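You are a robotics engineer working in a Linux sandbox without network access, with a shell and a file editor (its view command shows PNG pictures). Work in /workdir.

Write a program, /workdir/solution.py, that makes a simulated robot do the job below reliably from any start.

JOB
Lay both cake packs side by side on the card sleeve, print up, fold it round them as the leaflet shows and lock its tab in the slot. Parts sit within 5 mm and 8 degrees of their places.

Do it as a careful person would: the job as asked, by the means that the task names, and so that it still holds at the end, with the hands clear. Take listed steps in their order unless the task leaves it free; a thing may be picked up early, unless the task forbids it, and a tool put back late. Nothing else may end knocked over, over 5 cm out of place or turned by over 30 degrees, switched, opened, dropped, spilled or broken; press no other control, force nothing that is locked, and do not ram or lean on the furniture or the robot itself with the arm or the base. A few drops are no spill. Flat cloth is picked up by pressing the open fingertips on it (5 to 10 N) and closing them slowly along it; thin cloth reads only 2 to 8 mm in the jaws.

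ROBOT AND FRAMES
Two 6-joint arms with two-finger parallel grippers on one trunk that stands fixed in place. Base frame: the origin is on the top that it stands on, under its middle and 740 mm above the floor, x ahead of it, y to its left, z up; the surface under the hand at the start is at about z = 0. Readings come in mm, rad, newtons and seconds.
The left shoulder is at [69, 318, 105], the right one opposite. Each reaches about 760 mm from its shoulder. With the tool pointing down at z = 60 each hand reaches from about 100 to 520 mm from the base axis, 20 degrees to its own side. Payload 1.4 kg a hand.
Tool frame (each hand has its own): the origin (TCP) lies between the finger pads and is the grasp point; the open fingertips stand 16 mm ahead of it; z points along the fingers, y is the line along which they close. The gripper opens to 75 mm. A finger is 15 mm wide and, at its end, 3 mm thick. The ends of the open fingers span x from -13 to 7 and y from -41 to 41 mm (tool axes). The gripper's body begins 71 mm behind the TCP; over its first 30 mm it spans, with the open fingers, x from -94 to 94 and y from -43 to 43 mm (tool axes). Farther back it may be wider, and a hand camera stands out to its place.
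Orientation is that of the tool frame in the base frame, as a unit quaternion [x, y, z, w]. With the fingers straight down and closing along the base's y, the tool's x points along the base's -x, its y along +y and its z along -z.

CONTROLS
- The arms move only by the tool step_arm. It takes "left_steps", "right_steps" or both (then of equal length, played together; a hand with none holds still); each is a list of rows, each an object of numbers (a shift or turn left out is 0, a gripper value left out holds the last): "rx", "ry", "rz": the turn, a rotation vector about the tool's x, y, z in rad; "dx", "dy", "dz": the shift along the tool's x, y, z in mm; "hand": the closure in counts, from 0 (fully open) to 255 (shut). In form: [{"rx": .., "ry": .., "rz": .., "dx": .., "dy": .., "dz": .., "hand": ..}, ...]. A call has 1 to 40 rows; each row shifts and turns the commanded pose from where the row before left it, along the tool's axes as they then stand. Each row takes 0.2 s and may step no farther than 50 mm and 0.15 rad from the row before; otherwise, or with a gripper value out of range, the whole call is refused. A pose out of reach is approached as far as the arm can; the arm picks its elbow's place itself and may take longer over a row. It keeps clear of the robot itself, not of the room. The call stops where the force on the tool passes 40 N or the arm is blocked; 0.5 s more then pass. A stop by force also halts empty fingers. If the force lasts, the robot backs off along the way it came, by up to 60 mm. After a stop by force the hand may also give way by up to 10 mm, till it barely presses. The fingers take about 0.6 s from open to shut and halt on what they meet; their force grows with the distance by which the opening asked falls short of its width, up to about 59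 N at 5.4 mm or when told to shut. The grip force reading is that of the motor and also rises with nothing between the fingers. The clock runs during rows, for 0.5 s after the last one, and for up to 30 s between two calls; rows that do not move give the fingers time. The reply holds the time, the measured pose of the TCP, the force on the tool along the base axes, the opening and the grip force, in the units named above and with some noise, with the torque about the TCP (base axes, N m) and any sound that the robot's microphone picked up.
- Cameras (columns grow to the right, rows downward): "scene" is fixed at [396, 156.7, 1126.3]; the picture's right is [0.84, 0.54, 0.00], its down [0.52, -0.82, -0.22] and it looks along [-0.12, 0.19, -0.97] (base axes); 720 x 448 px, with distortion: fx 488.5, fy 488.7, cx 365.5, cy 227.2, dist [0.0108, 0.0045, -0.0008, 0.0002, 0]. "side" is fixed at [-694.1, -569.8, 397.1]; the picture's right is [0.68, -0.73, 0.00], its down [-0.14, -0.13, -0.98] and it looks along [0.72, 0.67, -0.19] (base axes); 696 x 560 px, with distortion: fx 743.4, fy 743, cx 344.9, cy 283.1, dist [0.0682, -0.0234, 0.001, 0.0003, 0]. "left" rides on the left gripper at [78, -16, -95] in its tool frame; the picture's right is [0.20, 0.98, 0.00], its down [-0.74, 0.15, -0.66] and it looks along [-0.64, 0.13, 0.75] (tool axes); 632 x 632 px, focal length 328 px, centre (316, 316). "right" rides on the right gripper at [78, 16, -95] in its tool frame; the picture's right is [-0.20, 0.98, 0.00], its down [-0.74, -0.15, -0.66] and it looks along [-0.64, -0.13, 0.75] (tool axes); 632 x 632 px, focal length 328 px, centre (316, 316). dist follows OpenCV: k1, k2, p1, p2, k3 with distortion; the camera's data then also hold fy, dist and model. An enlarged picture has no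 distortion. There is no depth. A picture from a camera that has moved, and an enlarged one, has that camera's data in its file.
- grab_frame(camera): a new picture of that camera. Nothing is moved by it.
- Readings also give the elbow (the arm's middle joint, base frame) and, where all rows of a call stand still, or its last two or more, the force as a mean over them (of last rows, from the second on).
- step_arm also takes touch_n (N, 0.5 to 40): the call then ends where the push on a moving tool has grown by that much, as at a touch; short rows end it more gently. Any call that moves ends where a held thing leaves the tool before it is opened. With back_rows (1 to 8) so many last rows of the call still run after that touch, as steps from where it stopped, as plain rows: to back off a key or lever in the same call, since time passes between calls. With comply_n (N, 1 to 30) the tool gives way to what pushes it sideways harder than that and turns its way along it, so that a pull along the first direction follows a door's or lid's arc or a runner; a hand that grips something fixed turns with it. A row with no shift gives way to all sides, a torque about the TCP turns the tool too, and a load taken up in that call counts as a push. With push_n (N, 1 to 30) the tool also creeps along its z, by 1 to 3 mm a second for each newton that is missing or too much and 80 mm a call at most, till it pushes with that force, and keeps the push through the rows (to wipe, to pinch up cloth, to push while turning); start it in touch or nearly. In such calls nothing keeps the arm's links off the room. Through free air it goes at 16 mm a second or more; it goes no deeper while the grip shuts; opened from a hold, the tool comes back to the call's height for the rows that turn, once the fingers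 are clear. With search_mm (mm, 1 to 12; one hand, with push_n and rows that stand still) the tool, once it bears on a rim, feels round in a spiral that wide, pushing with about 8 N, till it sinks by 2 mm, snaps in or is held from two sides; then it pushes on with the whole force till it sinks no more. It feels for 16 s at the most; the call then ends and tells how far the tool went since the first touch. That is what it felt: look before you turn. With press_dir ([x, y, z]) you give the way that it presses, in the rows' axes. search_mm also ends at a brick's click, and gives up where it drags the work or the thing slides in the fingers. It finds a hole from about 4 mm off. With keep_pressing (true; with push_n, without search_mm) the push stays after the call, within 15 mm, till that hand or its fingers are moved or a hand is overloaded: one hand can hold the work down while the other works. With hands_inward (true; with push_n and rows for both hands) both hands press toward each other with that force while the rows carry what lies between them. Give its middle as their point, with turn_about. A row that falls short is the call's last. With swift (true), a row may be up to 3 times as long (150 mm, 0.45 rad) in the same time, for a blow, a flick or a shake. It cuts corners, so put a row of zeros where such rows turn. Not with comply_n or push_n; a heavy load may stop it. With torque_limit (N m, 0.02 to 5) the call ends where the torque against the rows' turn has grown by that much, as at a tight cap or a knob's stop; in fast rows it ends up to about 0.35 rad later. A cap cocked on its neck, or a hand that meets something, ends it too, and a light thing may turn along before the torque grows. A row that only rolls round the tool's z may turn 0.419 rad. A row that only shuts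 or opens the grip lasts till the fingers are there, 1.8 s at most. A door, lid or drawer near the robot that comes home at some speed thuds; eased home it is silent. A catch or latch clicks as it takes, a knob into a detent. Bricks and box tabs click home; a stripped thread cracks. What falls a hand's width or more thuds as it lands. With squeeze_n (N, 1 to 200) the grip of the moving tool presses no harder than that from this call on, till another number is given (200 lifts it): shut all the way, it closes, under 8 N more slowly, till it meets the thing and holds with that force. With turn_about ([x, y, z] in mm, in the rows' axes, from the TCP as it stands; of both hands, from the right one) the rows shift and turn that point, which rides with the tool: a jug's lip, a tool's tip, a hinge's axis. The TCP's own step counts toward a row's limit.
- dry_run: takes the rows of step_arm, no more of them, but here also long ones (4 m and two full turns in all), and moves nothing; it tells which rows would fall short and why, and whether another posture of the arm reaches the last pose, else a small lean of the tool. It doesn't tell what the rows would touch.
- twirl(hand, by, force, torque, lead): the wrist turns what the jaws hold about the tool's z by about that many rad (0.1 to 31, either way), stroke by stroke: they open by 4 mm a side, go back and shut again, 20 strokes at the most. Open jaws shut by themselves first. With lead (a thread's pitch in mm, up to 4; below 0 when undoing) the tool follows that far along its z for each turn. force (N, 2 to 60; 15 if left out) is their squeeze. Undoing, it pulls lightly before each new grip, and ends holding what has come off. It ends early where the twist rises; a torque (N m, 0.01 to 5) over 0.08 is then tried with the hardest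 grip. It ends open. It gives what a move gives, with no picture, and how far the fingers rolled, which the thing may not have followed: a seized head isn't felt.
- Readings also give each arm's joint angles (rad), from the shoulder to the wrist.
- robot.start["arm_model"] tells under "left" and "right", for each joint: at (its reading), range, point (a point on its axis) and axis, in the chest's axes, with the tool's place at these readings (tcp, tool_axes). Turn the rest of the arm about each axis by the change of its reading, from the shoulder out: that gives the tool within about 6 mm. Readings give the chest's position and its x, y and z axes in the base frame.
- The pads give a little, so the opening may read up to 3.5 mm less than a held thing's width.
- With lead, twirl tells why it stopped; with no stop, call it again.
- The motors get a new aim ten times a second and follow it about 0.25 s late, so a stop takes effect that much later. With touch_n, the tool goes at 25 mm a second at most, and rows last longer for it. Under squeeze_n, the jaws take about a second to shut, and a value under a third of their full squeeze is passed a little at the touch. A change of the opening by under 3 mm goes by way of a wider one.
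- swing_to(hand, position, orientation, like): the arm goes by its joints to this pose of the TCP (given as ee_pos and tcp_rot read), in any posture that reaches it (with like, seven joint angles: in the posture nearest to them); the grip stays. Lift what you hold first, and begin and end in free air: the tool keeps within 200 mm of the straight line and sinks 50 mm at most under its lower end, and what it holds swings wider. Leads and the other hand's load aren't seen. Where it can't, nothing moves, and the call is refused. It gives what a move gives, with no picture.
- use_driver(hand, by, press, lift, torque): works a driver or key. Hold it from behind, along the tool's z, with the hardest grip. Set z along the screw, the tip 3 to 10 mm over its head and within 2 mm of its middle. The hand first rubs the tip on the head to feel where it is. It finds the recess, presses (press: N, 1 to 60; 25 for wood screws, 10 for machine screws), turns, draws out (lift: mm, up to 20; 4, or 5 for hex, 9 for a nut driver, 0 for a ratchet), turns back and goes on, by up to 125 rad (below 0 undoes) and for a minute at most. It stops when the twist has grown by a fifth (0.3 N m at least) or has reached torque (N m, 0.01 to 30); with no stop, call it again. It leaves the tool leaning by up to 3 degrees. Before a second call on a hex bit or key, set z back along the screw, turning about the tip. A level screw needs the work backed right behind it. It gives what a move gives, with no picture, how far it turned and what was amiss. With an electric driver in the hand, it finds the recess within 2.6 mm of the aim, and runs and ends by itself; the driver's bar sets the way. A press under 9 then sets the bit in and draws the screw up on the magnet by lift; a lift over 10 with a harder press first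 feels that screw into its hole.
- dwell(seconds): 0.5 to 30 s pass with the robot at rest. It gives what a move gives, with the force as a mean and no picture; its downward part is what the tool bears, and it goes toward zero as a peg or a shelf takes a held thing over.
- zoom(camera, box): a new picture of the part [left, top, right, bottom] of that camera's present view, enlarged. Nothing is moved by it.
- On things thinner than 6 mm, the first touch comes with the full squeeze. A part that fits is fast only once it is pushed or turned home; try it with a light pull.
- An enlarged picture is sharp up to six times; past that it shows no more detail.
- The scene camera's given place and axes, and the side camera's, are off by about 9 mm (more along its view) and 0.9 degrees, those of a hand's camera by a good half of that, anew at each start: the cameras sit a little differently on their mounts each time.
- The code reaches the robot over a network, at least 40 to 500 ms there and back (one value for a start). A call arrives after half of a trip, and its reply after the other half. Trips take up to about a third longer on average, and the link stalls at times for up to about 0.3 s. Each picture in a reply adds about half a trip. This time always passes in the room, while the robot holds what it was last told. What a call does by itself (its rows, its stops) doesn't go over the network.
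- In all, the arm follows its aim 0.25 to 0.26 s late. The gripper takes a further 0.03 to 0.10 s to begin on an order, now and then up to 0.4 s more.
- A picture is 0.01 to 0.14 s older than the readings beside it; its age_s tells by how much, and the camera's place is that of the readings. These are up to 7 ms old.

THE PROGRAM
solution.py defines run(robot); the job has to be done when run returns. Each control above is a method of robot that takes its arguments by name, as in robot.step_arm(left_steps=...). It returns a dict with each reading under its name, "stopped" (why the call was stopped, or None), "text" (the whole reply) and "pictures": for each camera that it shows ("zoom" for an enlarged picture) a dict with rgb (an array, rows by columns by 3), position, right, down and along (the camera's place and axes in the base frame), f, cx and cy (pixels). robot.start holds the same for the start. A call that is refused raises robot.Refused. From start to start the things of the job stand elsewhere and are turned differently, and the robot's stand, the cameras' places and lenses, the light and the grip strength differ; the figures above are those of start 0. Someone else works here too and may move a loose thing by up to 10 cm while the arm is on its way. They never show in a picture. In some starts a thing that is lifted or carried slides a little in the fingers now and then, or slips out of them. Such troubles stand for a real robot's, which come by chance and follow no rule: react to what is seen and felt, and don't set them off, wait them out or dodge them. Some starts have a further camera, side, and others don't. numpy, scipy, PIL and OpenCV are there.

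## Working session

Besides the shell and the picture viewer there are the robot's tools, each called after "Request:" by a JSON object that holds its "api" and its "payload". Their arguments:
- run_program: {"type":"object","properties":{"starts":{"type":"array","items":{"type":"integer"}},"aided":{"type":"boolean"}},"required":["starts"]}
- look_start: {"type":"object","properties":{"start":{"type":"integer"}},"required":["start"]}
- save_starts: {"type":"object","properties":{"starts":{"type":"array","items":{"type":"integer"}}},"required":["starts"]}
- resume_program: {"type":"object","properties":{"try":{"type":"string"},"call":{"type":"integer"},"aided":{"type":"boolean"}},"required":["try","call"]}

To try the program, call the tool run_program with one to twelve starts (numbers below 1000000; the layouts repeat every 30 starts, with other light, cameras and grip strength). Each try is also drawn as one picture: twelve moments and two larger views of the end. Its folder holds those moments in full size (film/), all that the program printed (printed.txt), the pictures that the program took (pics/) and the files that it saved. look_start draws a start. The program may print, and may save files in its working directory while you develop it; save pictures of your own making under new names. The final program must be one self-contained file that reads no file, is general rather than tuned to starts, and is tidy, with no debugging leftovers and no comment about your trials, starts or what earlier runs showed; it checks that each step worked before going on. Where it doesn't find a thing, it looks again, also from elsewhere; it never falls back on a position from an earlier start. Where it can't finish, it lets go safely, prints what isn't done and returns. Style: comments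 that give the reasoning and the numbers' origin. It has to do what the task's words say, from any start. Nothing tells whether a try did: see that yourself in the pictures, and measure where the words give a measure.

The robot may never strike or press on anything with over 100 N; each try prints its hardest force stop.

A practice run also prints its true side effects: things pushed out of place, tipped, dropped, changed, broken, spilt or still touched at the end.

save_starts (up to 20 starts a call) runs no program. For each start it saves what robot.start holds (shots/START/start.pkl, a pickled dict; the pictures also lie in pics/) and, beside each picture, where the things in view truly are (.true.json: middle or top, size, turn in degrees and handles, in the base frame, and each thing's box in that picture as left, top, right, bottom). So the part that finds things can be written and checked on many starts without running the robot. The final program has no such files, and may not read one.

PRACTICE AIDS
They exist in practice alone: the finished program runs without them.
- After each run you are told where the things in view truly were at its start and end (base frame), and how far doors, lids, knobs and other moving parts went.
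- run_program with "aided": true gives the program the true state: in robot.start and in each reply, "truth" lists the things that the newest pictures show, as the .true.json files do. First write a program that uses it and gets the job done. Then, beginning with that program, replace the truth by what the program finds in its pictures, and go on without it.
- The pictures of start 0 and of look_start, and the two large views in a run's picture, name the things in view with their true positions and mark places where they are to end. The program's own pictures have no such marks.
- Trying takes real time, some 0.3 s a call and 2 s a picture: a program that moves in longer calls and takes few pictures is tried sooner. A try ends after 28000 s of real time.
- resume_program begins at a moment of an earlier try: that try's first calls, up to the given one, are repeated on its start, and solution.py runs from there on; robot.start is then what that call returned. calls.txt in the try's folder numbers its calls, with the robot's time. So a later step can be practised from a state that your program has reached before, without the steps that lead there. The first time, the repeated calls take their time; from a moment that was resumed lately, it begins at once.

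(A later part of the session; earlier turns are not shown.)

```bash
cd /workdir; cat src/c_belief.py
```

```text
# -------------------------------------------------------------------- calibrating by sight

def fingertip(picture, near):
    """The top of the dark finger near this pixel, or None without a plain table behind it."""
    left, top = np.rint(near).astype(int) - 32
    patch = cv2.resize(picture.light[top:top + 64, left:left + 64], None, fx=4, fy=4,
                       interpolation=cv2.INTER_CUBIC)
    behind, finger = np.median(patch[:40]), np.percentile(patch[-60:], 10)
    if behind < 0.6 or finger > 0.55 * behind:
        return None
    rows, columns = np.nonzero(patch < (behind + finger) / 2)
    if rows.min() < 20:
        return None
    apex = np.array([columns[rows < rows.min() + 6].mean(), rows.min()]) / 4 - 0.4 + [left, top]
    around = apex + [[-8, -2], [0, -6], [8, -2]]
    plain = max(np.abs(picture.at(hue, around)).max() for hue in picture.hue) < 0.12
    return apex if plain and picture.at(picture.dark, apex + [0, 7]) else None


# That top is the corner of the finger's end next to the camera, in the tool's frame.
FINGERTIPS = np.array([[6.3, -39.0, 15.8], [6.3, 39.0, 15.8]])


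def first_hit(boxes, eye, points):
    """For rays from the eye through points: the first box met and its colour there, or -1."""
    local = inv(boxes)
    start = placed(local, eye[None])
    ray = placed(local, points) - start + 1e-9
    a, b = (BOX_HALF[:, None] - start) / ray, (-BOX_HALF[:, None] - start) / ray
    enter, leave = np.minimum(a, b), np.maximum(a, b).min(-1)
    face, enter = enter.argmax(-1), enter.max(-1)
    enter[(enter > leave) | (leave < 0)] = np.inf
    box = np.where(np.isfinite(enter.min(0)), enter.argmin(0), -1)
    # The card's cut edges are brown: its long sides, and its two ends where they face the eye.
    ends = np.array([start[0, 0, X] < 0, False, False, start[3, 0, X] > 0, False, False])
    face = np.choose(box.clip(0), face)
    cut = (BOX_COLOUR[box] == GREEN) & ((face == Y) | (face == X) & ends[box])
    return box, np.where(cut | (box < 0), -1, BOX_COLOUR[box])


def edge_points():
    """Rows along the boxes' edges, 4 mm apart: the box, a point and the point 1 mm on."""
    rows = []
    for box, along, a, b in grid(range(6), range(3), [-1, 1], [-1, 1]).astype(int):
        half = BOX_HALF[box]
        P = np.tile(np.roll([0.0, a, b], along) * half, (int(half[along] / 2), 1))
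        P[:, along] = np.linspace(-1, 1, len(P)) * (half[along] - 2.5)
        rows.append(np.c_[np.full(len(P), box), P, P + np.eye(3)[along]])
    return np.concatenate(rows)


EDGES = edge_points()


class Outline:
    """The points of the boxes' edges at which a camera sees their green or yellow end."""

    def __init__(self, picture, camera, boxes, things, blind):
        rows = EDGES[np.isin(BOX_THING[EDGES[:, 0].astype(int)], things)]
        self.box, eye = rows[:, 0].astype(int), camera[:3, 3]
        world = self.points(boxes, rows[:, 1:4])
        uv = picture.pixels(camera, world)
        normal = (picture.pixels(camera, self.points(boxes, rows[:, 4:])) - uv)[:, ::-1] * [1, -1]
        length = norm(normal, axis=-1)
        at = np.flatnonzero(picture.shows(uv, 8) & (length > 0.15) & ~picture.at(blind, uv))
        normal /= np.maximum(length, 1e-9)[:, None]

        def seen(pixels):
            """Whether the box and its colour show this far out from the edge."""
            size = norm(world[at] - eye, axis=-1, keepdims=True) / picture.focal[0]
            box, colour = first_hit(boxes, eye, world[at] + pixels * size * normal[at] @ camera[:3, :2].T)
            return box == self.box[at], colour == BOX_COLOUR[self.box[at]]

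        (box_in, colour_in), (box_out, colour_out) = seen(-0.3), seen(0.3)
        normal[at[colour_out]] *= -1
        at = at[(box_in | box_out) & (colour_in != colour_out)]
        for pixels in -4, -2, 1.5, 3:
            at = at[seen(pixels)[1] == (pixels < 0)]
        self.box, self.local, self.normal = self.box[at], rows[at, 1:4], normal[at]
        self.colour, self.thing = BOX_COLOUR[self.box], BOX_THING[self.box]

    def points(self, boxes, local):
        T = boxes[..., self.box, :3, :]
        return (T[..., :3] * local[:, None]).sum(-1) + T[..., 3]

    def pixels(self, picture, camera, boxes):
        return picture.pixels(camera, self.points(boxes, self.local))

    def measure(self, picture, uv, reach):
        """How far out (pixels) each edge really lies, nan if not found; and which are hidden."""
        steps = np.arange(-reach - 4, reach + 5)
        line = uv[:, None] + steps[:, None] * self.normal[:, None]

        def along(image):
            return map_coordinates(image, line[..., ::-1].transpose(2, 0, 1), order=1, mode='nearest')

        def runs(values, first, last):
            return np.mean([values[:, k:k + 2 * reach + 1] for k in range(first + 4, last + 5)], 0)

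        green = (self.colour == GREEN)[:, None]
        u, v = along(picture.hue[0]), along(picture.hue[1])
        hue = np.where(green, u * (v > -0.15), v * (u < 0.15))
        inside, outside = runs(hue, -3, -2), runs(hue, 2, 3)
        dark = picture.at(picture.dark, line, True)
        clear = runs(dark, -4, 4) == 0
        edge = (inside > np.where(green, 0.25, 0.15)) & (outside < 0.55 * inside) & clear
        steep = (runs(hue, -2, -1) - runs(hue, 1, 2)) * edge / (1 + (steps[4:-4] / reach) ** 2 / 2)
        best = steep.argmax(-1)
        tint = np.where(green, along(picture.tint[GREEN]), along(picture.tint[YELLOW]))
        tint = np.take_along_axis(tint, best[:, None] + np.arange(1, 8), -1)
        high, low = tint[:, :2].mean(-1, keepdims=True), tint[:, -2:].mean(-1, keepdims=True)
        # The share of the thing in the three middle pixels tells where between them it ends.
        share = np.clip((tint[:, 2:-2] - low) / np.maximum(high - low, 1e-3), -0.2, 1.2).sum(-1)
        found = (steep.max(-1) > 0.06) & ((high - low)[:, 0] > 0.02)
        return np.where(found, best - reach - 1.5 + share, np.nan), ~clear[:, reach]


class Belief:
    """One Kalman filter for the errors of arm and cameras and for the places of the things.

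    The hand camera measures things and fingertips in the same picture, so what it leaves
    open (a shift of the whole world) doesn't matter for handling them.
    """
    # The parts of the state and their spreads at first, after the errors stated for this robot.
    PARTS = dict(offsets=rad([2, 2, 2, 4.5, 4.5, 3]),       # of the joints' readings
                 sag=rad([0, 0.15, 0.3, 1.2, 1.2, 0]),      # of the joints, per N m of weight
                 gains=[0.004] * 6,
                 shift=[15] * 3,
                 mount=[4] * 3 + [rad(0.5)] * 3,
                 scene=[8, 8, 12] + [rad(0.7)] * 3,
                 things=[0] * 18,                           # six for each, from its anchor
                 folds=[0, 0, rad(1)],
                 wander=[1.5] * 3 + [rad(0.3)] * 3,         # of the hand; holds only near a posture
                 jitter=[0.2] * 3 + [rad(0.08)] * 3,        # new in each picture
                 swell=[0.3] * 2)                           # of green and yellow outlines, likewise
    SPREAD = np.concatenate(list(PARTS.values()))
    AT = {name: slice(end - len(part), end) for (name, part), end
          in zip(PARTS.items(), np.cumsum([len(part) for part in PARTS.values()]))}
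    FRESH = slice(AT['jitter'].start, None)
    SWELL = np.array([-0.45, -0.8])     # pixels: rounded, shaded edges show a little inside

    def __init__(self, side, middle):
        self.side = side
        self.x, self.P = np.zeros(len(self.SPREAD)), np.diag(self.SPREAD ** 2)
        self.x[self.AT['folds']] = FLAT_FOLDS
        self.anchors = np.array([np.eye(4)] * 3)
        self.held = None
        self.middle = middle    # a posture amid the work, round which the errors are laid out
        self.middle_load = self.weight_torques(middle)

    def weight_torques(self, q):
        """N m on the joints; the masses (kg) are estimates for an arm of this size."""
        frames = links(q, self.side)
        masses = [(1.47, [0, 0, 132]), (0.98, [122, 0, 30]), (0.87, [54, 0, 0]), (0.65, [-44, 0, -106])]
        middles = [placed(T, [at])[..., 0, :] for T, (_, at) in zip(frames, masses)]
        joints = [(T[..., :3, 3], T[..., :3, Y]) for T in frames[:3]]
        joints.append((placed(frames[2], [[74, 0, 0]])[..., 0, :], self.side * frames[2][..., :3, Z]))
        torques = np.zeros(q.shape)
        for j, (point, axis) in enumerate(joints):
            lever = sum(mass * (middle - point) for (mass, _), middle in zip(masses[j:], middles[j:]))
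            torques[..., j + 1] = (np.cross(lever, [0, 0, -9.81e-3]) * axis).sum(-1)
        return torques

    def errors(self, q, x):
        """What has to be added to the joints' readings, and the shift of the whole arm."""
        offsets = x[..., self.AT['offsets']]
        joints = (offsets + x[..., self.AT['sag']] * (self.weight_torques(q) - self.middle_load)
                  + x[..., self.AT['gains']] * (q - self.middle))
        moved = links(self.middle + offsets, self.side)[-1] - links(self.middle, self.side)[-1]
        return joints, shift(*np.moveaxis(x[..., self.AT['shift']] - moved[..., :3, 3], -1, 0))

    def tool(self, q, x=None):
        """The true pose of the tool at these readings of the joints."""
        x = self.x if x is None else x
        joints, moved = self.errors(q, x)
        return moved @ links(q + joints, self.side)[-1] @ pose(x[..., self.AT['wander']])

    def readings_for(self, tool):
        """What the joints read when the tool truly has this pose."""
        tool = inv(self.errors(self.middle, self.x)[1]) @ tool @ inv(pose(self.x[self.AT['wander']]))
        q = true = joints_for(tool, self.side)
        for _ in range(2):
            q = true - self.errors(np.nan_to_num(q), self.x)[0]
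        return q

    def things(self, x=None):
        """The poses of the sleeve and the two packs; that of a held pack in the tool's frame."""
        x = self.x if x is None else x
        return self.anchors @ pose(x[..., self.AT['things']].reshape(x.shape[:-1] + (3, 6)))

    def spots(self):
        return spot_of(self.things())

    def folds(self):
        return self.x[self.AT['folds']]

    def boxes(self, q, x=None):
        x = self.x if x is None else x
        things = self.things(x)
        if self.held:
            things[..., self.held, :, :] = self.tool(q, x) @ things[..., self.held, :, :]
        return np.concatenate([things[..., :1, :, :] @ panel_frames(x[..., self.AT['folds']]),
                               things[..., 1:, :, :] @ shift(z=PACK[Z] / 2)], -3)

    def camera(self, picture, x=None):
        x = self.x if x is None else x
        jitter = pose(x[..., self.AT['jitter']])
        if picture.mount is None:
            return picture.given @ pose(x[..., self.AT['scene']]) @ jitter
        return self.tool(picture.joints, x) @ jitter @ picture.mount @ pose(x[..., self.AT['mount']])

    def leave(self, distance):
        """The joints move this far (rad), so what held for the last posture fades."""
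        at, kept = self.AT['wander'], np.exp(-distance / 1.2)
        self.x[at] *= kept
        self.P[at] *= kept
        self.P[:, at] *= kept
        self.P[at, at] += (1 - kept ** 2) * np.diag(self.SPREAD[at] ** 2)

    def loosen(self, thing, mm, degrees):
        """Allow for a thing having slid and turned by about so much, with what lies on it."""
        things = self.things()
        slopes = np.zeros((len(self.x), 3))
        for other, T in enumerate(inv(things[thing]) @ things):
            riding = thing == 0 and other != self.held and (np.abs(T[:2, 3]) < [60, 30]).all()
            if other == thing or riding:
                at = self.AT['things'].start + 6 * other
                slopes[at:at + 2] = T[:2, :2].T @ [[1, 0, -T[Y, 3]], [0, 1, T[X, 3]]]
                slopes[at + 5, 2] = 1
        self.P += slopes @ np.diag([mm, mm, rad(degrees)]) ** 2 @ slopes.T

    def put(self, thing, T, spread=(0,) * 6):
        """Start a thing anew at this pose."""
        at = self.AT['things'].start + 6 * thing + np.arange(6)
        self.anchors[thing], self.x[at] = T, 0
        self.P[at] = self.P[:, at] = 0
        self.P[at, at] = np.square(spread)

    def bend(self, folds, degrees):
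        """Start the hinges anew at these angles."""
        at = self.AT['folds']
        self.x[at] = folds
        self.P[at] = self.P[:, at] = 0
        self.P[at, at] = np.eye(3) * rad(degrees) ** 2

    def pin_world(self):
        """Fix the world's shift and turn on the table, which the hand's camera would let drift."""
        at = [self.AT['offsets'].start, self.AT['shift'].start + X, self.AT['shift'].start + Y]
        self.P = self.P - self.P[:, at] @ np.linalg.solve(self.P[np.ix_(at, at)], self.P[at])
        self.P[at] = self.P[:, at] = 0

    def roots(self):
        """Independent steps of one standard deviation each, as rows."""
        scale = np.sqrt(np.diag(self.P)) + 1e-9
        values, vectors = np.linalg.eigh(self.P / scale / scale[:, None])
        return (vectors * np.sqrt(np.abs(values)) * scale[:, None]).T[values > 1e-9]

    def predict(self, picture, outline, x):
        return outline.pixels(picture, self.camera(picture, x), self.boxes(picture.joints, x))

    def rough_fit(self, picture, outline, roots):
        """The state that lays the outlines on their colours, wherever these lie."""
        uv = self.predict(picture, outline, self.x + np.r_[0 * roots[:1], 0.01 * roots])
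        basis, sizes, motions = np.linalg.svd((uv[1:] - uv[0]).reshape(len(roots), -1) / 0.01,
                                              full_matrices=False)
        count = int((sizes / np.sqrt(len(outline.box)) > 1.5).sum())
        if not count:
            return self.x
        steps = basis[:, :count].T @ roots
        depth = []
        for mask in picture.mask & ~picture.blind:
            mask = cv2.morphologyEx(mask.astype(np.uint8), cv2.MORPH_CLOSE, np.ones((7, 7)))
            depth.append(cv2.distanceTransform(mask, cv2.DIST_L2, 3)
                         - cv2.distanceTransform(1 - mask, cv2.DIST_L2, 3))
        some = slice(None, None, len(outline.box) // 120 + 1)
        green, normal = outline.colour[some] == GREEN, outline.normal[some]
        hidden = picture.dark | picture.blind

        def scorer(width):
            def level(at):
                value = np.where(green, picture.at(depth[GREEN], at), picture.at(depth[YELLOW], at))
                return np.tanh(value / width) * ~picture.at(hidden, at, True)

            def score(z):
                at = self.predict(picture, outline, self.x + z @ steps)[:, some]
                fit = 1.4 * level(at - normal * width) - level(at + normal * width)
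                return 40 * fit.mean(-1) - 0.5 * (z ** 2).sum(-1)
            return score

        wide = sizes[0] / np.sqrt(len(outline.box))
        z = search(scorer(np.clip(wide / 3, 4, 10)), np.zeros(count), 1.0, 30, 20 * min(count, 6))[0]
        near = np.minimum(6 * np.sqrt(len(outline.box)) / sizes[:count], 1)
        return self.x + search(scorer(4), z, near, 15, 48)[0] @ steps

    def fit(self, picture, things):
        """The state and covariance after this picture, and each thing's edges: found, expected."""
        roots, x = self.roots(), self.x

        def outline_at(x):
            return Outline(picture, self.camera(picture, x), self.boxes(picture.joints, x),
                           things, picture.blind)

        outline = outline_at(x)
        if len(outline.box) > 10:
            x = self.rough_fit(picture, outline, roots)
        z = np.linalg.lstsq(roots.T, x - self.x, rcond=None)[0]
        for reach in (9, 5, 3):
            outline = outline_at(x)
            uv = self.predict(picture, outline, x)
            out, hidden = outline.measure(picture, uv, reach)
            found = np.isfinite(out)
            seen = uv + np.nan_to_num(out)[:, None] * outline.normal
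            for _ in range(3):
                near = x + np.r_[0 * roots[:1], 1e-3 * roots]
                off = ((self.predict(picture, outline, near) - seen) * outline.normal).sum(-1)
                off += (near[:, self.AT['swell']] + self.SWELL)[:, outline.colour]
                slopes = (off[1:] - off[0]) / 1e-3
                # Edges are good to about 0.7 pixels; those much farther off are something else.
                weights = found / 0.7 ** 2 / (1 + (off[0] / (reach / 3)) ** 2) ** 2
                normal = np.eye(len(z)) + (slopes * weights) @ slopes.T
                z = np.linalg.solve(normal, (slopes * weights) @ (z @ slopes - off[0]))
                x = self.x + z @ roots
        good = found & (np.abs(off[0]) < 2.0)
        counts = [np.bincount(outline.thing[kept], minlength=3) for kept in (good, good | ~hidden)]
        return x, roots.T @ np.linalg.solve(normal, roots), *counts

    def choose_folds(self, picture, things, guesses):
        """Start the hinges anew at the guess that fits this picture best."""
        merits = []
        for guess in guesses:
            self.bend(guess, 8)
            _, _, found, expected = self.fit(picture, things)
            merits.append(2 * found.sum() - expected.sum())
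        merits[0] += 6      # a hinge that doesn't show is taken to be as expected
        self.bend(guesses[np.argmax(merits)], 8)

    def see_fingertips(self, picture):
        def predict(x):
            return picture.pixels(picture.mount @ pose(x[..., self.AT['mount']]), FINGERTIPS)

        for i in range(2):
            uv = predict(self.x + np.r_[[0 * self.x], 1e-4 * np.eye(len(self.x))])[:, i]
            seen = fingertip(picture, uv[0])
            if seen is not None:
                self.correct(seen - uv[0], (uv[1:] - uv[0]).T / 1e-4, 1.2)

    def correct(self, surprise, slopes, spread):
        """A plain Kalman step, left out if the surprise is beyond belief."""
        S = slopes @ self.P @ slopes.T + spread ** 2 * np.eye(len(surprise))
        if surprise @ np.linalg.solve(S, surprise) < 20:
            gain = self.P @ slopes.T @ inv(S)
            self.x, self.P = self.x + gain @ surprise, self.P - gain @ S @ gain.T

    def see(self, picture, things=(0, 1, 2)):
        """Take a picture in. Returns the things that it shows well, and those that it belies."""
        x, P, found, expected = self.fit(picture, things)
        for thing in things:
            if expected[thing] > 12 and found[thing] < 0.8 * expected[thing] and thing != self.held:
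                # Someone may have moved it by up to 10 cm. Believe that if it fits far better.
                before = self.P.copy()
                self.loosen(thing, 50, 20)
                moved = self.fit(picture, things)
                if (moved[2][thing] > max(1.25 * found[thing], 0.7 * moved[3][thing], 20)
                        and moved[2].sum() > found.sum() + 8):
                    x, P, found, expected = moved
                else:
                    self.P = before
        shown = {t for t in things if found[t] > max(0.6 * expected[t], 15)}
        belied = {t for t in things if expected[t] > 25 and found[t] < 0.45 * expected[t]}
        if shown and belied:
            return self.see(picture, [t for t in things if t not in belied])[0], belied
        if shown:
            self.x, self.P = x, P
            self.x[self.FRESH] = self.P[self.FRESH] = self.P[:, self.FRESH] = 0
            self.P[self.FRESH, self.FRESH] = np.diag(self.SPREAD[self.FRESH] ** 2)
        return shown, belied
```

```bash
cd /workdir; cat src/b_things.py; cat dev/ed.py dev/final.sh dev/build.sh; ls dev
```

```text
# ---------------------------------------------------------------------------- the things

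# The sleeve's frame lies under the middle of its base panel, with x toward the hinges.
# Its panels are base, side wall, top and tab wall; all sizes are measured on the parts.
PANELS = np.array([121.0, 43.6, 106.9, 41.0])
CARD_WIDTH, CARD = 80.0, 2.0
FLAT_FOLDS = rad([0.0, 0.0, 20.0])      # the tab wall comes slightly raised
SLEEVE_ENDS = (-60.5, 252.0)
SLOT, TAB = -46.5, 3.0                  # the 4 mm slot's middle, and the tab's length
PACK = np.array([120.0, 50.0, 40.0])
PACK_PLACES = np.array([32.5, -17.5])   # touching, between the side wall and the slot

# Sleeve and packs as six boxes, and the thing (0 sleeve, 1 and 2 packs) that each belongs to.
BOX_HALF = np.array([[length, CARD_WIDTH, CARD] for length in PANELS] + [PACK, PACK]) / 2
BOX_THING = np.array([0, 0, 0, 0, 1, 2])
GREEN, YELLOW = 0, 1
BOX_COLOUR = np.minimum(BOX_THING, YELLOW)
CORNERS = grid([-1, 1], [-1, 1], [-1, 1])

# The leaflet is a 420 x 306 mm sheet that leans at 60 degrees; its stand reaches 193 mm back.
# Its frame lies at the middle of the lower edge, with y pointing to the back.
LEAFLET_FACE = turn(X, rad(60))
LEAFLET_CORNERS = np.array([[-210, 0, 0], [210, 0, 0], [210, 306, 0], [-210, 306, 0]])
# Spots of the print (across, up the sheet) that are green, yellow and blank.
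LEAFLET_PRINT = (
    [(90, 42), (165, 42), (90, 90), (165, 90), (127, 67), (-25, 93), (-59, 51), (-66, 88),
     (12, 97), (-152, 194), (-180, 183), (-124, 206), (165, 213), (-179, 64), (73, 181)],
    [(110, 110), (155, 110), (110, 21), (155, 21), (1, 51), (-25, 44), (28, 60), (-75, 197),
     (-17, 261)],
    [(58, 70), (195, 77), (-152, 140), (-52, 155), (141, 158), (-159, 233), (41, 246),
     (-152, 22), (41, 291), (141, 255), (35, 20), (-105, 110)])


def panel_frames(folds):
    """The middles of the four panels in the sleeve's frame, for three hinge angles."""
    T = shift(np.zeros(folds.shape[:-1]), 0, CARD / 2)
    frames = [T]
    for i in range(3):
        T = T @ shift(PANELS[i] / 2) @ turn(Y, -folds[..., i]) @ shift(PANELS[i + 1] / 2)
        frames.append(T)
    return np.stack(frames, -3)


def leaflet_distance(points, leaflet):
    """Distance from the wedge that the leaflet and its stand take up."""
    x, y, z = np.moveaxis(placed(inv(flat(leaflet)), points), -1, 0)
    beside = np.abs(x) - 210
    before = np.maximum(np.maximum(z * 0.5 - y * 0.866, y - 193), z - 265)
    return np.where((beside > 0) & (before > 0), np.hypot(beside, before),
                    np.maximum(beside, before))


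# ------------------------------------------------------------------------------ pictures

class Picture:
    """A camera's picture, its lens and its colours as they differ from the table's."""

    def __init__(self, data):
        self.given = shift(*data['position'])
        axes = np.array([data['right'], data['down'], data['along']]).T
        self.given[:3, :3] = Rotation.from_matrix(axes).as_matrix()
        self.focal = np.array([data['f'], data.get('fy') or data['f']])
        self.centre = np.array([data['cx'], data['cy']]) - 0.5
        self.distortion = np.zeros(5) if data.get('dist') is None else np.array(data['dist'])
        self.rgb = np.asarray(data['rgb'], np.float32)
        self.size = np.array(self.rgb.shape[1::-1])

    def pixels(self, camera, points):
        """Where points show when the camera has this pose; far outside if behind it."""
        P = placed(inv(camera), points)
        depth = P[..., Z]
        x, y = (np.clip(P[..., i] / np.maximum(depth, 1), -2, 2) for i in (X, Y))
        k1, k2, p1, p2, k3 = self.distortion
        r2 = x * x + y * y
        g = 1 + r2 * (k1 + r2 * (k2 + r2 * k3))
        uv = np.stack([x * g + 2 * p1 * x * y + p2 * (r2 + 2 * x * x),
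                       y * g + 2 * p2 * x * y + p1 * (r2 + 2 * y * y)], -1)
        return np.where(((depth > 10) & (r2 < 2.2))[..., None], uv * self.focal + self.centre, -999)

    def shows(self, uv, border=0):
        return ((uv >= border) & (uv <= self.size - 1 - border)).all(-1)

    def at(self, image, uv, outside=False):
        ij = np.clip(np.rint(uv).astype(int), 0, self.size - 1)
        return np.where(self.shows(uv), image[ij[..., 1], ij[..., 0]], outside)

    def sort_colours(self, camera, table_points):
        """Colour ratios don't change with shade, and the table's take out the camera's cast."""
        red, green, blue = cv2.split(cv2.GaussianBlur(self.rgb, (0, 0), 0.8) + 4)
        maps = np.log(green / red), np.log(green / blue), (red + green + blue) / 3
        uv = self.pixels(camera, table_points)
        u, v, light = (self.at(m, uv) for m in maps)
        beige = (u > -0.25) & (u < 0.08) & (v > 0.08) & (v < 0.36) & (light > 45)
        if beige.sum() < 10:
            raise Setback('the picture shows no table')
        beige &= light > 0.75 * np.median(light[beige])
        u0, v0, light0 = (np.median(m[beige]) for m in (u, v, light))
        u, v, self.light = maps[0] - u0, maps[1] - v0, maps[2] / light0
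        # Against the table the card has u = 0.5, a pack v = 0.3 to 0.9, the floor u = -0.08.
        self.hue = np.stack([u, v])
        self.mask = np.stack([(u > 0.3) & (v > -0.15), (v > 0.27) & (u < 0.12)])
        # The robot's parts are dark; so are the card's cut edges, but those are thin.
        dark = (self.light < np.where(v < -0.04, 0.5, 0.3)) & ~self.mask.any(0)
        self.dark = cv2.morphologyEx(dark.astype(np.uint8), cv2.MORPH_OPEN, np.ones((5, 5))) > 0
        # These are linear in the share that a thing has of a pixel, so they don't shift edges.
        red, green, blue = cv2.split(self.rgb)
        self.tint = np.stack([green - np.exp(u0) * red, green - np.exp(v0) * blue]) / light0
        return self

    def blot(self, camera, outline):
        """A mask of what a flat or convex thing with these corners covers."""
        mask = np.zeros(self.light.shape, np.uint8)
        between = np.linspace(0, 1, 12)[:, None, None, None]
        points = between * outline[:, None] + (1 - between) * outline
        uv = self.pixels(camera, points.reshape(-1, 3))
        uv = uv[uv[:, 0] > -999]
        if len(uv):
            cv2.fillConvexPoly(mask, cv2.convexHull(uv.astype(np.int32)), 1)
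        return mask > 0


def on_table(xy, height=0.0):
    return np.concatenate([xy, np.full(xy.shape[:-1] + (1,), height)], -1)


def softened(mask, pixels=1.5):
    return cv2.GaussianBlur(mask.astype(np.float32), (0, 0), pixels)


def leaflet_blot(picture, camera, leaflet):
    return picture.blot(camera, placed(flat(leaflet) @ LEAFLET_FACE, LEAFLET_CORNERS))


def gripper_blot(picture, mount, width):
    """A mask of what the fingers and the gripper's body hide from the hand's camera."""
    finger = np.array([[x, y, z] for back, thick, z in ((-7, 4, 17), (-66, 26, -48))
                       for x in (back, 8) for y in (-1, thick)]) + [0, width / 2, 0]
    parts = finger, finger * [1, -1, 1], grid([-92, 12], [-72, 72], [-62, -75])
    return np.any([picture.blot(mount, part) for part in parts], 0)


def find_leaflet(picture, camera, near=None):
    """The leaflet's spot, by its print, and the share of the print that matches there."""
    u, v = picture.hue
    green, yellow = picture.mask[GREEN] | (u > 0.25) & (v > -0.12), picture.mask[YELLOW]
    blank = (v < -0.05) & (u < 0.2) & (picture.light > 0.55)
    spots = on_table(np.concatenate(LEAFLET_PRINT).astype(float))
    kinds = np.repeat(range(3), [len(s) for s in LEAFLET_PRINT])

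    def scorer(blur):
        maps = [softened(m, blur) for m in (green, yellow, blank)]

        def score(leaflet):
            face = flat(leaflet) @ LEAFLET_FACE
            uv = picture.pixels(camera, placed(face, spots))
            shares = [picture.at(m, uv[:, kinds == k]).mean(-1) for k, m in enumerate(maps)]
            facing = ((camera[:3, 3] - face[:, :3, 3]) * face[:, :3, Z]).sum(-1) > 0
            return np.cbrt(np.prod(shares, 0)) * facing
        return score

    if near is None:
        # Its green drawings lie low on the sheet, so green spots tell where to try.
        xy = grid(np.arange(-650, 750, 24), np.arange(-750, 750, 24))
        xy = xy[picture.at(softened(green, 4), picture.pixels(camera, on_table(xy, 60))) > 0.3]
        yaw = rad(np.arange(0, 360, 6))
        tried = flat(np.c_[np.repeat(xy, len(yaw), 0), np.tile(yaw, len(xy))])
        tried = spot_of(np.concatenate([tried @ shift(-127, -33), tried @ shift(25, -46)]))
        if not len(tried):
            return np.zeros(3), 0.0
        near = tried[np.argsort(-scorer(4)(tried))[:4]]
    sharp = scorer(1.5)
    return max((search(sharp, spot, [15, 15, 0.08], 20, 60) for spot in np.atleast_2d(near)),
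               key=lambda found: found[1])


def table_votes(picture, camera, leaflet, standing):
    """For each pixel, how much it speaks for or against being table."""
    # The floor can be of the table's colour, but a sharp edge parts them. So the table is
    # the smooth beige that reaches in between the things that stand on it.
    u, v = (softened(hue) for hue in picture.hue)
    logs = np.log(cv2.GaussianBlur(picture.rgb, (0, 0), 1.5) + 8)
    slope = np.hypot(*np.gradient(logs, axis=(0, 1))).max(-1)
    sheet = leaflet_blot(picture, camera, leaflet)
    feet = placed(flat(leaflet), LEAFLET_CORNERS[:2])[:, :2]
    sure = picture.blot(camera, on_table(np.r_[feet, standing, [arm_base(1), arm_base(-1), [0, 0]]]))
    beige = (np.abs(u) < 0.1) & (v > -0.08) & (v < 0.14) & ~sheet
    smooth = beige & (slope < 0.009 + np.median(slope[beige & sure]))
    _, labels = cv2.connectedComponents(cv2.erode(smooth.astype(np.uint8), np.ones((4, 4))))
    seeds = np.bincount(labels[sure], minlength=labels.max() + 1) > 40
    grown = cv2.dilate((seeds[labels] & (labels > 0)).astype(np.uint8), np.ones((9, 9))) > 0
    unsure = picture.dark | picture.mask.any(0) | sheet | (labels > 0)
    return np.where(grown | sure, 1.0, np.where(unsure, 0, -0.3))


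class Table:
    """The table top: a rectangle given by the normals of its edges and their offsets."""

    def __init__(self, pictures, camera, leaflet, standing):
        steps = np.arange(-1000, 1000, 8)
        cells, middle, best = on_table(grid(steps, steps)), len(steps) // 2, -np.inf
        # The arm hides a different part in each picture, so the best vote counts.
        votes = np.max([p.at(table_votes(p, camera, leaflet, standing), p.pixels(camera, cells))
                        for p in pictures], 0).astype(np.float32).reshape(len(steps), -1) - 0.03
        for degrees in range(90):
            turned = cv2.warpAffine(votes, cv2.getRotationMatrix2D((middle, middle), -degrees, 1),
                                    votes.shape, borderValue=-0.03)
            # The mast stands on the table, so the rectangle is grown from the origin.
            ends = [[middle - 15, middle + 15], [middle - 15, middle + 15]]
            for axis in (0, 1) * 3:
                low, high = ends[1 - axis]
                sums = np.cumsum(np.moveaxis(turned, axis, 0)[:, low:high].sum(1))
                ends[axis] = [sums[:middle].argmin() + 1, sums[middle:].argmax() + middle + 1]
            total = turned[slice(*ends[0]), slice(*ends[1])].sum()
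            if total > best:
                best, (x, y) = total, (np.array(ends) - middle - 0.5) * 8
                axes = turn(Z, rad(degrees))[:2, :2].T
                self.normals = np.concatenate([axes, -axes])
                self.offsets = np.array([x[1], y[1], -x[0], -y[0]])

    def inside(self, xy):
        """How far points lie inside each of the four edges."""
        return self.offsets - xy[..., :2] @ self.normals.T


def find_oblong(picture, camera, colour, size, ignored):
    """The spot of the best oblong of this colour and size, and the share of it that shows."""
    mask = picture.mask[colour] & ~ignored
    if colour == YELLOW:
        mask = (picture.hue[1] > 0.17) & (picture.hue[0] < 0.1) & ~ignored & (
            softened(mask, 6) > 0.02)
    bare = (np.abs(picture.hue) < 0.1).all(0) & ~picture.dark & ~ignored
    fill, out = softened(mask) - 0.7 * softened(bare), softened(mask)
    half = np.asarray(size) / 2
    inner = grid(np.linspace(-0.92, 0.92, 14), [-0.75, -0.25, 0.25, 0.75], [1]) * half
    rim = np.r_[grid(np.linspace(-1, 1, 10), [-1, 1], [0]), grid([-1, 1], [-0.6, 0, 0.6], [0])]
    # A tall thing's sides show too, so its rim is looked for that much farther out.
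    rim *= half + 5 + 0.4 * half[Z]

    def score(spots):
        T = flat(spots) @ shift(z=half[Z])
        return (picture.at(fill, picture.pixels(camera, placed(T, inner))).mean(-1)
                - 0.5 * picture.at(out, picture.pixels(camera, placed(T, rim))).mean(-1))

    xy = grid(np.arange(-500, 750, 16), np.arange(-850, 850, 16))
    xy = xy[picture.at(out, picture.pixels(camera, on_table(xy, size[Z]))) > 0.5]
    if not len(xy):
        return np.zeros(3), 0.0
    yaw = rad(np.arange(0, 180, 10))
    tried = np.c_[np.repeat(xy, len(yaw), 0), np.tile(yaw, len(xy))]
    return search(score, tried[score(tried).argmax()], [15, 15, 0.1], 20, 60)


def slot_showing(picture, camera, sleeve):
    """How clearly a sleeve at this spot shows a bright slot with green card on both sides."""
    across = grid(np.arange(-78, -28, 0.5), np.linspace(-14, 14, 9), [CARD])
    uv = picture.pixels(camera, placed(flat(sleeve), across))
    green = picture.at(picture.hue[GREEN], uv).reshape(-1, 9).mean(1)
    beside = np.minimum(green[:-28], green[28:])
    return float((beside - green[14:-14])[beside > 0.3].max(initial=0))
def sub(fn,*pairs):
    fn='/workdir/'+fn; s=open(fn).read()
    for a,b in pairs:
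        if isinstance(a,tuple):
            i=s.index(a[0]); j=s.index(a[1],i) if a[1] else len(s); s=s[:i]+b+s[j:]
        else:
            assert s.count(a)==1,(fn,a,s.count(a)); s=s.replace(a,b)
    open(fn,'w').write(s)
#!/bin/bash
cd /workdir; cat src/[a-z]_*.py | grep -v "self.debug(" > solution.py; python3 -m py_compile solution.py && wc -l solution.py; grep -n "debug" solution.py
#!/bin/bash
# usage: build.sh [dev files...]
cd /workdir; cat src/[a-z]_*.py "$@" > solution.py; python3 -m py_compile solution.py && wc -l solution.py
build.sh
cal1.py
cal2.py
cal3.py
cal4.py
cal_006_start29.pkl
ck.py
e1.py
e10.py
e11.py
e12.py
e13.py
e14.py
e15.py
e16.py
e17.py
e18.py
e19.py
e2.py
e20.py
e21.py
e22.py
e23.py
e24.py
e3.py
e4.py
e5.py
e6.py
e7.py
e8.py
e9.py
ed.py
ekf.py
final.sh
hook.py
kin.py
kin0.py
last.sh
leaf.py
lib0.py
lib1.py
lib2.py
lk.sh
lk2.sh
log.sh
m.png
mock.py
mont.py
nips.py
ortho.py
ov_arm.py
overview.py
p1.py
p2.py
packs.sh
ph.py
plan.py
poses_006_start29.pkl
presses.py
px.py
py.py
r61.py
r_swing.py
replay.py
res.py
rp.py
rp2.py
rp3.py
rp4.py
rp5.py
survey.pkl
survey.py
t.py
t_guard.py
t_guard2.py
t_k.py
t_lock.py
t_plan.py
t_route.py
t_see.py
t_strokes.py
t_survey.py
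tips.py
v73.png
vis0.py
x_guard.py
x_reach.py
x_rot.py
ybias.py
ys.py
```

```bash
cd /workdir; sed -n 1,30p src/a_geometry.py; grep -n "def \|^class " src/a_geometry.py; sed -n 1,260p src/d_plans.py
```

```text
"""Twin pack: lay two cake packs on a card sleeve, fold it round them and lock its tab.

One arm does the job:
  1. find table, leaflet, sleeve and packs, and calibrate the arm on them with its camera;
  2. slide the sleeve to where the hand has room for the whole fold;
  3. lay the packs on the base panel and close the gap between them;
  4. pinch the tab wall and crease the hinges, so that the card stays curled;
  5. push the curled card over the packs and steer the tab into its slot.

Lengths are in mm and poses are 4 x 4 matrices; most functions take whole arrays of them.
"""
from contextlib import suppress

import cv2
import numpy as np
from scipy.ndimage import map_coordinates
from scipy.sparse import coo_matrix
from scipy.sparse.csgraph import dijkstra
from scipy.spatial.transform import Rotation


class Setback(Exception):
    """A step did not come off. It may be tried again after a new look."""


# ------------------------------------------------------------------------------ geometry

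X, Y, Z = range(3)
rad, inv, norm = np.radians, np.linalg.inv, np.linalg.norm

22:class Setback(Exception):
32:def shift(x=0.0, y=0.0, z=0.0):
39:def turn(axis, angle):
48:def flat(spot):
54:def spot_of(T):
58:def pose(v):
66:def vector_of(T):
70:def placed(T, points):
75:def wrapped(angle, period=2 * np.pi):
79:def grid(*axes):
83:def box_distance(points, half):
89:def straight(A, B, step=15.0, angle=0.1):
96:def between(waypoints, steps):
103:def search(score, middle, spread, rounds=40, crowd=150):
134:def arm_base(side):
138:def links(q, side):
148:def joints_for(tool, side):
166:def bearing(q, side, force):
174:def slack(q):


# ---------------------------------------------------------------------------- hand poses

def hand_at(x, z, lean=90.0, tilt=0.0, camera=1, y=0.0, finger=0.0):
    """The tool's pose in a thing's frame, with the fingers closing in its x-z plane.

    The point between the fingertips, or the one `finger` mm beside it, is at (x, y, z).
    lean is the angle from the x axis up to the fingers; tilt then tips the hand toward the
    side (+y or -y) that its camera is on. Both are in degrees.
    """
    return (shift(x, y, z) @ turn(Y, rad(90.0 - lean)) @ shift(-finger)
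            @ turn(Z, camera * np.pi / 2) @ turn(X, np.pi) @ turn(Y, -rad(tilt)) @ shift(z=-TIP))


def on_panel(folds, panel, along, off=0.0):
    """x, z and slope of a point on a panel, `along` from its hinge and `off` its outer face."""
    T = panel_frames(rad(np.array(folds, float)))[panel] @ shift(along - PANELS[panel] / 2, 0, -off)
    return T[X, 3], T[Z, 3], float(sum(folds[:panel]))


# Tilted by 45 degrees, the wide side of the gripper points up: the hand can then pinch the tab
# wall just above the table and swing it over the packs.
PINCH_LEAN, PINCH_DEPTH = 42.0, 24.0
# A hinge springs back to about half of its sharpest crease. So the tab wall's hinge is first
# bent far past square; then the side wall is stood up and the top begun. These are the three
# hinges' angles, whose sum is the hand's lean: 165 degrees at the most.
CREASING = [(5, 5, 70), (6, 6, 100), (6, 6, 141), (10, 10, 100), (30, 25, 75), (50, 35, 60),
            (60, 40, 55), (70, 45, 45), (78, 50, 35), (85, 55, 25), (65, 45, 50), (42, 30, 62)]
LOCK_TILTS = 30.0, 38.0, 22.0, 45.0     # the first shows the tab best; the others reach elsewhere
# Side wall and top as a fingertip, this far from their hinge, pushes them over, and the hand's
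# lean. These are near the angles that their springs give them, so the fingertip doesn't slip.
PUSHED_AT, PUSHING_OVER = 63.0, [(76, 60, 70), (85, 71, 74), (90.5, 81, 76)]
NUDGING = 114.0, 12.0   # lean and tilt with one fingertip beside a pack and the other above both
GRIP_HEIGHT, HOVER = 25.0, 56.0     # of the fingertips, to hold a pack and to pass over one


def pinch_tilt(camera, side):
    """The camera sits off the middle; where that puts it lower, it allows less tilt."""
    return 45.0 if camera == side else 38.0


def lock_poses(camera, tilt):
    """The poses that bound the hand's way as it pushes the top over and tucks the tab in."""
    poses = [hand_at(*on_panel((side, top, 0), 2, PUSHED_AT)[:2], lean, tilt, camera)
             for side, top, lean in [(38, 26, 49)] + PUSHING_OVER[::2]]
    return np.array(poses + [hand_at(-27, 30, 128, tilt, camera), hand_at(-60, 110, 110, tilt, camera)])


def fold_poses(camera, side):
    """The poses that bound the hand's way through the whole fold."""
    tilt = pinch_tilt(camera, side)
    poses = [hand_at(x, z, PINCH_LEAN, tilt, camera) for x, z in ((270, 46), (267, 21), (228, 13))]
    poses += [hand_at(*on_panel(folds, 3, PINCH_DEPTH), tilt, camera) for folds in CREASING]
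    poses += [hand_at(90, 190, 120, tilt, camera), hand_at(150, 105, 50, 40, camera),
              hand_at(7, 30, 90, 10, camera), hand_at(7, 75, 90, 10, camera),
              hand_at(-20, 72, *NUDGING, camera)]
    return np.r_[poses, lock_poses(camera, LOCK_TILTS[0])]


def grips():
    """Ways to hold a pack, as tool poses in its frame, and how awkward each one is."""
    camera, tilt, lean = grid([-1, 1], [-15, 0, 12, 25, 38], [90, 78, 102, 68, 112]).T
    # A leaning hand has one fingertip higher, which must still get below the pack's top.
    height = GRIP_HEIGHT - 0.25 * np.abs(lean - 90)
    awkward = np.abs(tilt - 8) / 60 + np.abs(lean - 90) / 8
    return turn(Z, np.pi / 2) @ hand_at(0, height, lean, tilt, camera), awkward


GRIPS, AWKWARD = grips()


def presses(places, yaws, tilts, height=CARD):
    """Ways to press both fingertips on a thing's middle line, the handiest first."""
    # A tilt of 10 degrees puts the wrist right above them, so that the push doesn't bend it.
    tilt, x, yaw = grid(tilts, places, yaws).T
    return shift(x) @ turn(Z, rad(yaw)) @ hand_at(0, height, 90, tilt)


# For each kind of thing: the presses, an opening with which both fingertips stay on it at any
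# yaw, and the pushes (N) to choose from. A harder one holds better; a lighter one needs less room.
SLEEVE_PRESSES = presses([95, 60, 130, 30, 165, 0], range(0, 360, 30), [10, 24, -6, 38]), 62.0, (12, 7)
PACK_PRESSES = presses([0, -35, 35], range(0, 360, 30), [10, 24, -6, 38], PACK[Z]), 20.0, (5,)


# -------------------------------------------------------------------------------- planning

# Balls (x, y, z, radius) that cover the links, in their frames, as the pictures show them.
ARM_BALLS = [[[0, 0, z, 38] for z in (150, 210)] + [[0, 0, 264, 58]],
             [[x, 0, 58, 40] for x in (60, 120, 180)] + [[245, 0, 60, 46]],
             [[74, 0, z, 40] for z in (5, 60)]]
FINGER_BALLS = [[0, 1.5, 14, 2], [-17, 3.5, -1, 3.5], [3, 3.5, -1, 3.5], [-44, 6, -30, 6],
                [0, 8, -25, 8], [-84, 8, -48, 8], [-4, 14, -54, 14], [-44, 14, -58, 14],
                [-80, 14, -62, 14]]
PACK_BALLS = grid([-52, -18, 18, 52], [-17, 17], [8, 32], [10])
TABLE_BOX = shift(z=-500), np.array([2000, 2000, 500 + CARD])


class Room:
    """What the arm has to keep clear of. Postures are given as the joints read them."""

    def __init__(self, belief, leaflet, table, idle):
        self.side, self.leaflet, self.table = belief.side, leaflet, table
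        self.base = arm_base(self.side)
        self.offsets, self.moved = belief.errors(belief.middle, belief.x)
        # The robot works from the nearest edge; a wall may stand behind any other one.
        self.walled = np.argsort(table.inside(self.base))[1:]
        # Two balls of 110 mm cover the forearm's end and the hand of the arm that stays idle.
        _, _, wrist, tool = links(idle, -self.side)
        self.idle = wrist[:3, 3], placed(tool, [[0, 0, -70]])[0]
        self.wariness = 5.0     # mm added to what the robot's own guard is known to keep free

    def frames(self, q):
        return [self.moved @ T for T in links(q + self.offsets, self.side)]

    def joints_for(self, tool):
        return joints_for(inv(self.moved) @ tool, self.side) - self.offsets

    def hand_balls(self, width):
        body = [[-44, 0, -135, 34], [-44, 0, -100, 34], [84, -18 * self.side, -100, 20],
                [35, -8 * self.side, -112, 12], *grid([-80, -5], [-31, 31], [-68], [12])]
        return np.array(body + [[x, s * (width / 2 + y), z, r]
                                for s in (-1, 0, 1) for x, y, z, r in FINGER_BALLS])

    def balls(self, q, width, load=None):
        """Middles and radii of balls round the arm, and round a pack held at `load`."""
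        parts = [np.array(part, float) for part in ARM_BALLS] + [self.hand_balls(width)]
        if load is not None:
            parts[-1] = np.r_[parts[-1], np.c_[placed(load, PACK_BALLS[:, :3]), PACK_BALLS[:, 3]]]
        middles = [placed(T, part[:, :3]) for T, part in zip(self.frames(q), parts)]
        return np.concatenate(middles, -2), np.concatenate(parts)[:, 3]

    def allowance(self, q, width):
        """The room (mm) that a commanded posture has before the robot refuses it."""
        balls = self.hand_balls(width)
        P = placed(links(np.nan_to_num(q), self.side)[-1], balls[:, :3])
        # Its guard keeps the hand off the arm's base plate and column, and off the mast's foot.
        # These sizes are a fit, good to about 8 mm, to what dry_run answers.
        gaps = np.min([box_distance(P - [*self.base, 0], [0, 60, 33]) - 47,
                       box_distance(P - [*self.base, 0], [0, 0, 112]) - 62,
                       box_distance(P, [0, 0, 40]) - 51], 0)
        return np.minimum((gaps - balls[:, 3]).min(-1) - self.wariness, 400 * (slack(q) - 0.04))

    def clearance(self, q, width, boxes=(), load=None):
        """The room left (mm) beyond the safety margins, also round boxes (pose, half sizes)."""
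        P, radius = self.balls(np.nan_to_num(q), width, load)
        gaps = [leaflet_distance(P, self.leaflet) - 18,
                self.table.inside(P)[..., self.walled].min(-1),
                norm(P[..., :2], axis=-1) - np.where(P[..., Z] < 70, 60, 45)]
        gaps += [norm(P - middle, axis=-1) - 110 for middle in self.idle]
        gaps += [box_distance(placed(inv(T), P), half) - 8 for T, half in boxes]
        return np.minimum((np.min(gaps, 0) - radius).min(-1), self.allowance(q, width))

    def pressing_room(self, tool, width, force, boxes=()):
        """The room of the hand while it pushes, for which its command lies well beyond it."""
        q = self.joints_for(tool)
        room = self.clearance(q, width, boxes)
        live = room > -10
        q, force = q[live], np.broadcast_to(force, room.shape + (3,))[live]
        room[live] = np.minimum(room[live], self.allowance(q + bearing(q, self.side, force), width))
        return room

    def room_for(self, tool, width, boxes=(), load=None):
        return self.clearance(self.joints_for(tool), width, boxes, load)

    def peril(self, points):
        """What a slip would risk: a pack is carried low, and where it can be picked up again."""
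        safe = np.min([self.table.inside(points).min(-1) - 60,
                       leaflet_distance(points, self.leaflet) - 100,
                       norm(points[..., :2] - self.base, axis=-1) - 200], 0)
        return points[..., Z] + 2 * np.maximum(-safe, 0)

    def route(self, start, goal, margin, width, boxes, load=None):
        """A smooth path of the joints that keeps `margin` mm of room, less near its ends."""
        def curves(bends, t):
            t = t[:, None]
            return ((1 - t) * start + t * goal
                    + 3 * t * (1 - t) * ((1 - t) * bends[:, None, :6] + t * bends[:, None, 6:]))

        def rating(bends, count):
            q = curves(bends, np.linspace(0, 1, count))
            tips = placed(links(q, self.side)[-1], [[0, 0, TIP], [0, 0, -120]])
            steps = norm(np.diff(tips, axis=1, prepend=tips[:, :1]), axis=-1).max(-1)
            gone, room = np.cumsum(steps, -1), self.clearance(q, width, boxes, load)
            ends, away = np.array([room[:, :1], room[:, -1:]]), np.array([gone, gone[:, -1:] - gone])
            wanted = (ends + 0.25 * away + np.clip(-ends, 0, 0.5 * away)).min(0).clip(max=margin)
            short = np.maximum(wanted - room, 0)
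            peril = 0 if load is None else self.peril(tips[:, :, 0]).mean(-1)
            return (short.max(-1), (np.minimum(wanted, 0) - room).max(-1),
                    gone[:, -1] + 6 * peril + 15 * short.max(-1) + 30 * short.mean(-1))

        count = int(np.clip(np.abs(goal - start).max() / 0.07, 12, 36))
        bends = np.zeros(12)
        if load is not None or rating(bends[None], 3 * count)[0] > 1:
            # A thin card can slip between the postures that are tried; then more are tried.
            for spread, count in (0.3, count), (0.6, 2 * count), (0.4, 3 * count):
                bends = search(lambda bends: -rating(bends, count)[2], bends, spread, 30, 48)[0]
                if rating(bends[None], 120)[1] < 4:
                    break
            else:
                raise Setback('the arm finds no free way')
        # It starts and ends gently, in rows of at most 30 mm and 0.1 rad.
        q = curves(bends[None], np.linspace(0, 1, 50))[0]
        length = norm(np.diff(links(q, self.side)[-1][:, :3, 3], axis=0), axis=-1).sum()
        rows = int(1.5 * max(length / 30, np.abs(np.diff(q, axis=0)).sum(0).max() / 0.1)) + 3
        return curves(bends[None], 0.5 - 0.5 * np.cos(np.linspace(0, np.pi, rows + 1)[1:]))[0]

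    def lying_room(self, spots, outline, supported):
        """The room left round a flat thing's outline, and inside the table's edges."""
        P = on_table(placed(flat(spots), on_table(outline))[..., :2])
        inside = self.table.inside(P)
        return np.min([leaflet_distance(P, self.leaflet).min(-1) - 18,
                       inside[..., self.walled].min((-1, -2)),
                       inside[..., supported, :].min((-1, -2)) - 12], 0)

    def robot_room(self, spots, outline):
        """The room left between a flat thing and the arm's base plate and the mast's foot."""
        P = placed(flat(spots), on_table(outline))[..., :2]
        return np.minimum(box_distance(P - self.base, [36, 100]), norm(P, axis=-1) - 45).min(-1)

    def resting_room(self, spots, other):
        """The room round a pack at these spots, with a finger's width to the other pack."""
        beside = placed(inv(flat(other)) @ flat(spots), on_table(PACK_OUTLINE))[..., :2]
        return np.min([self.lying_room(spots, PACK_OUTLINE, slice(None)),
                       self.robot_room(spots, PACK_OUTLINE),
                       box_distance(beside, PACK[:2] / 2).min(-1) - 15], 0)

    def gripping_room(self, packs, tools):
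        """The room of the open hand with each of these grips, at the packs and above them."""
        tools = packs[..., None, :, :] @ tools
        return np.minimum(self.room_for(tools, OPEN),
                          self.room_for(shift(z=HOVER - GRIP_HEIGHT) @ tools, OPEN))

    def upright_room(self, spots):
        """The room for the best grip that doesn't lean, of packs at these spots."""
        upright = AWKWARD < 0.6
        return (self.gripping_room(flat(spots), GRIPS[upright]) - 15 * AWKWARD[upright]).max(-1)

    def folding_room(self, sleeves):
        """The room that the whole fold has with the sleeve at these spots, and the camera's side."""
        T = flat(sleeves)
        camera = np.sign(placed(inv(T), [[*self.base, 0]])[:, 0, Y])
        # The packs and the card beside them need the table; the flat tail may overhang.
        loaded = grid([-65, 65], [-60, 60])
        outline = np.r_[loaded, grid([150, 255], [-40, 40])]
        room = np.minimum(self.lying_room(sleeves, outline, slice(0, 6)),
                          self.robot_room(sleeves, outline))
        for left, right in zip(fold_poses(1, self.side), fold_poses(-1, self.side)):
            live = room > -10
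            tool = T[live] @ np.where(camera[live, None, None] > 0, left, right)
            room[live] = np.minimum(room[live], self.room_for(tool, 40))
        return room, camera


SLEEVE_OUTLINE = grid(np.linspace(*SLEEVE_ENDS, 12), [-CARD_WIDTH / 2, CARD_WIDTH / 2])
SLEEVE_MIDDLE = np.mean(SLEEVE_ENDS)
PACK_OUTLINE = grid(np.linspace(-60, 60, 5), [-25, 25])
AMPLE = 40.0    # mm of room for the fold; more is of no use
```

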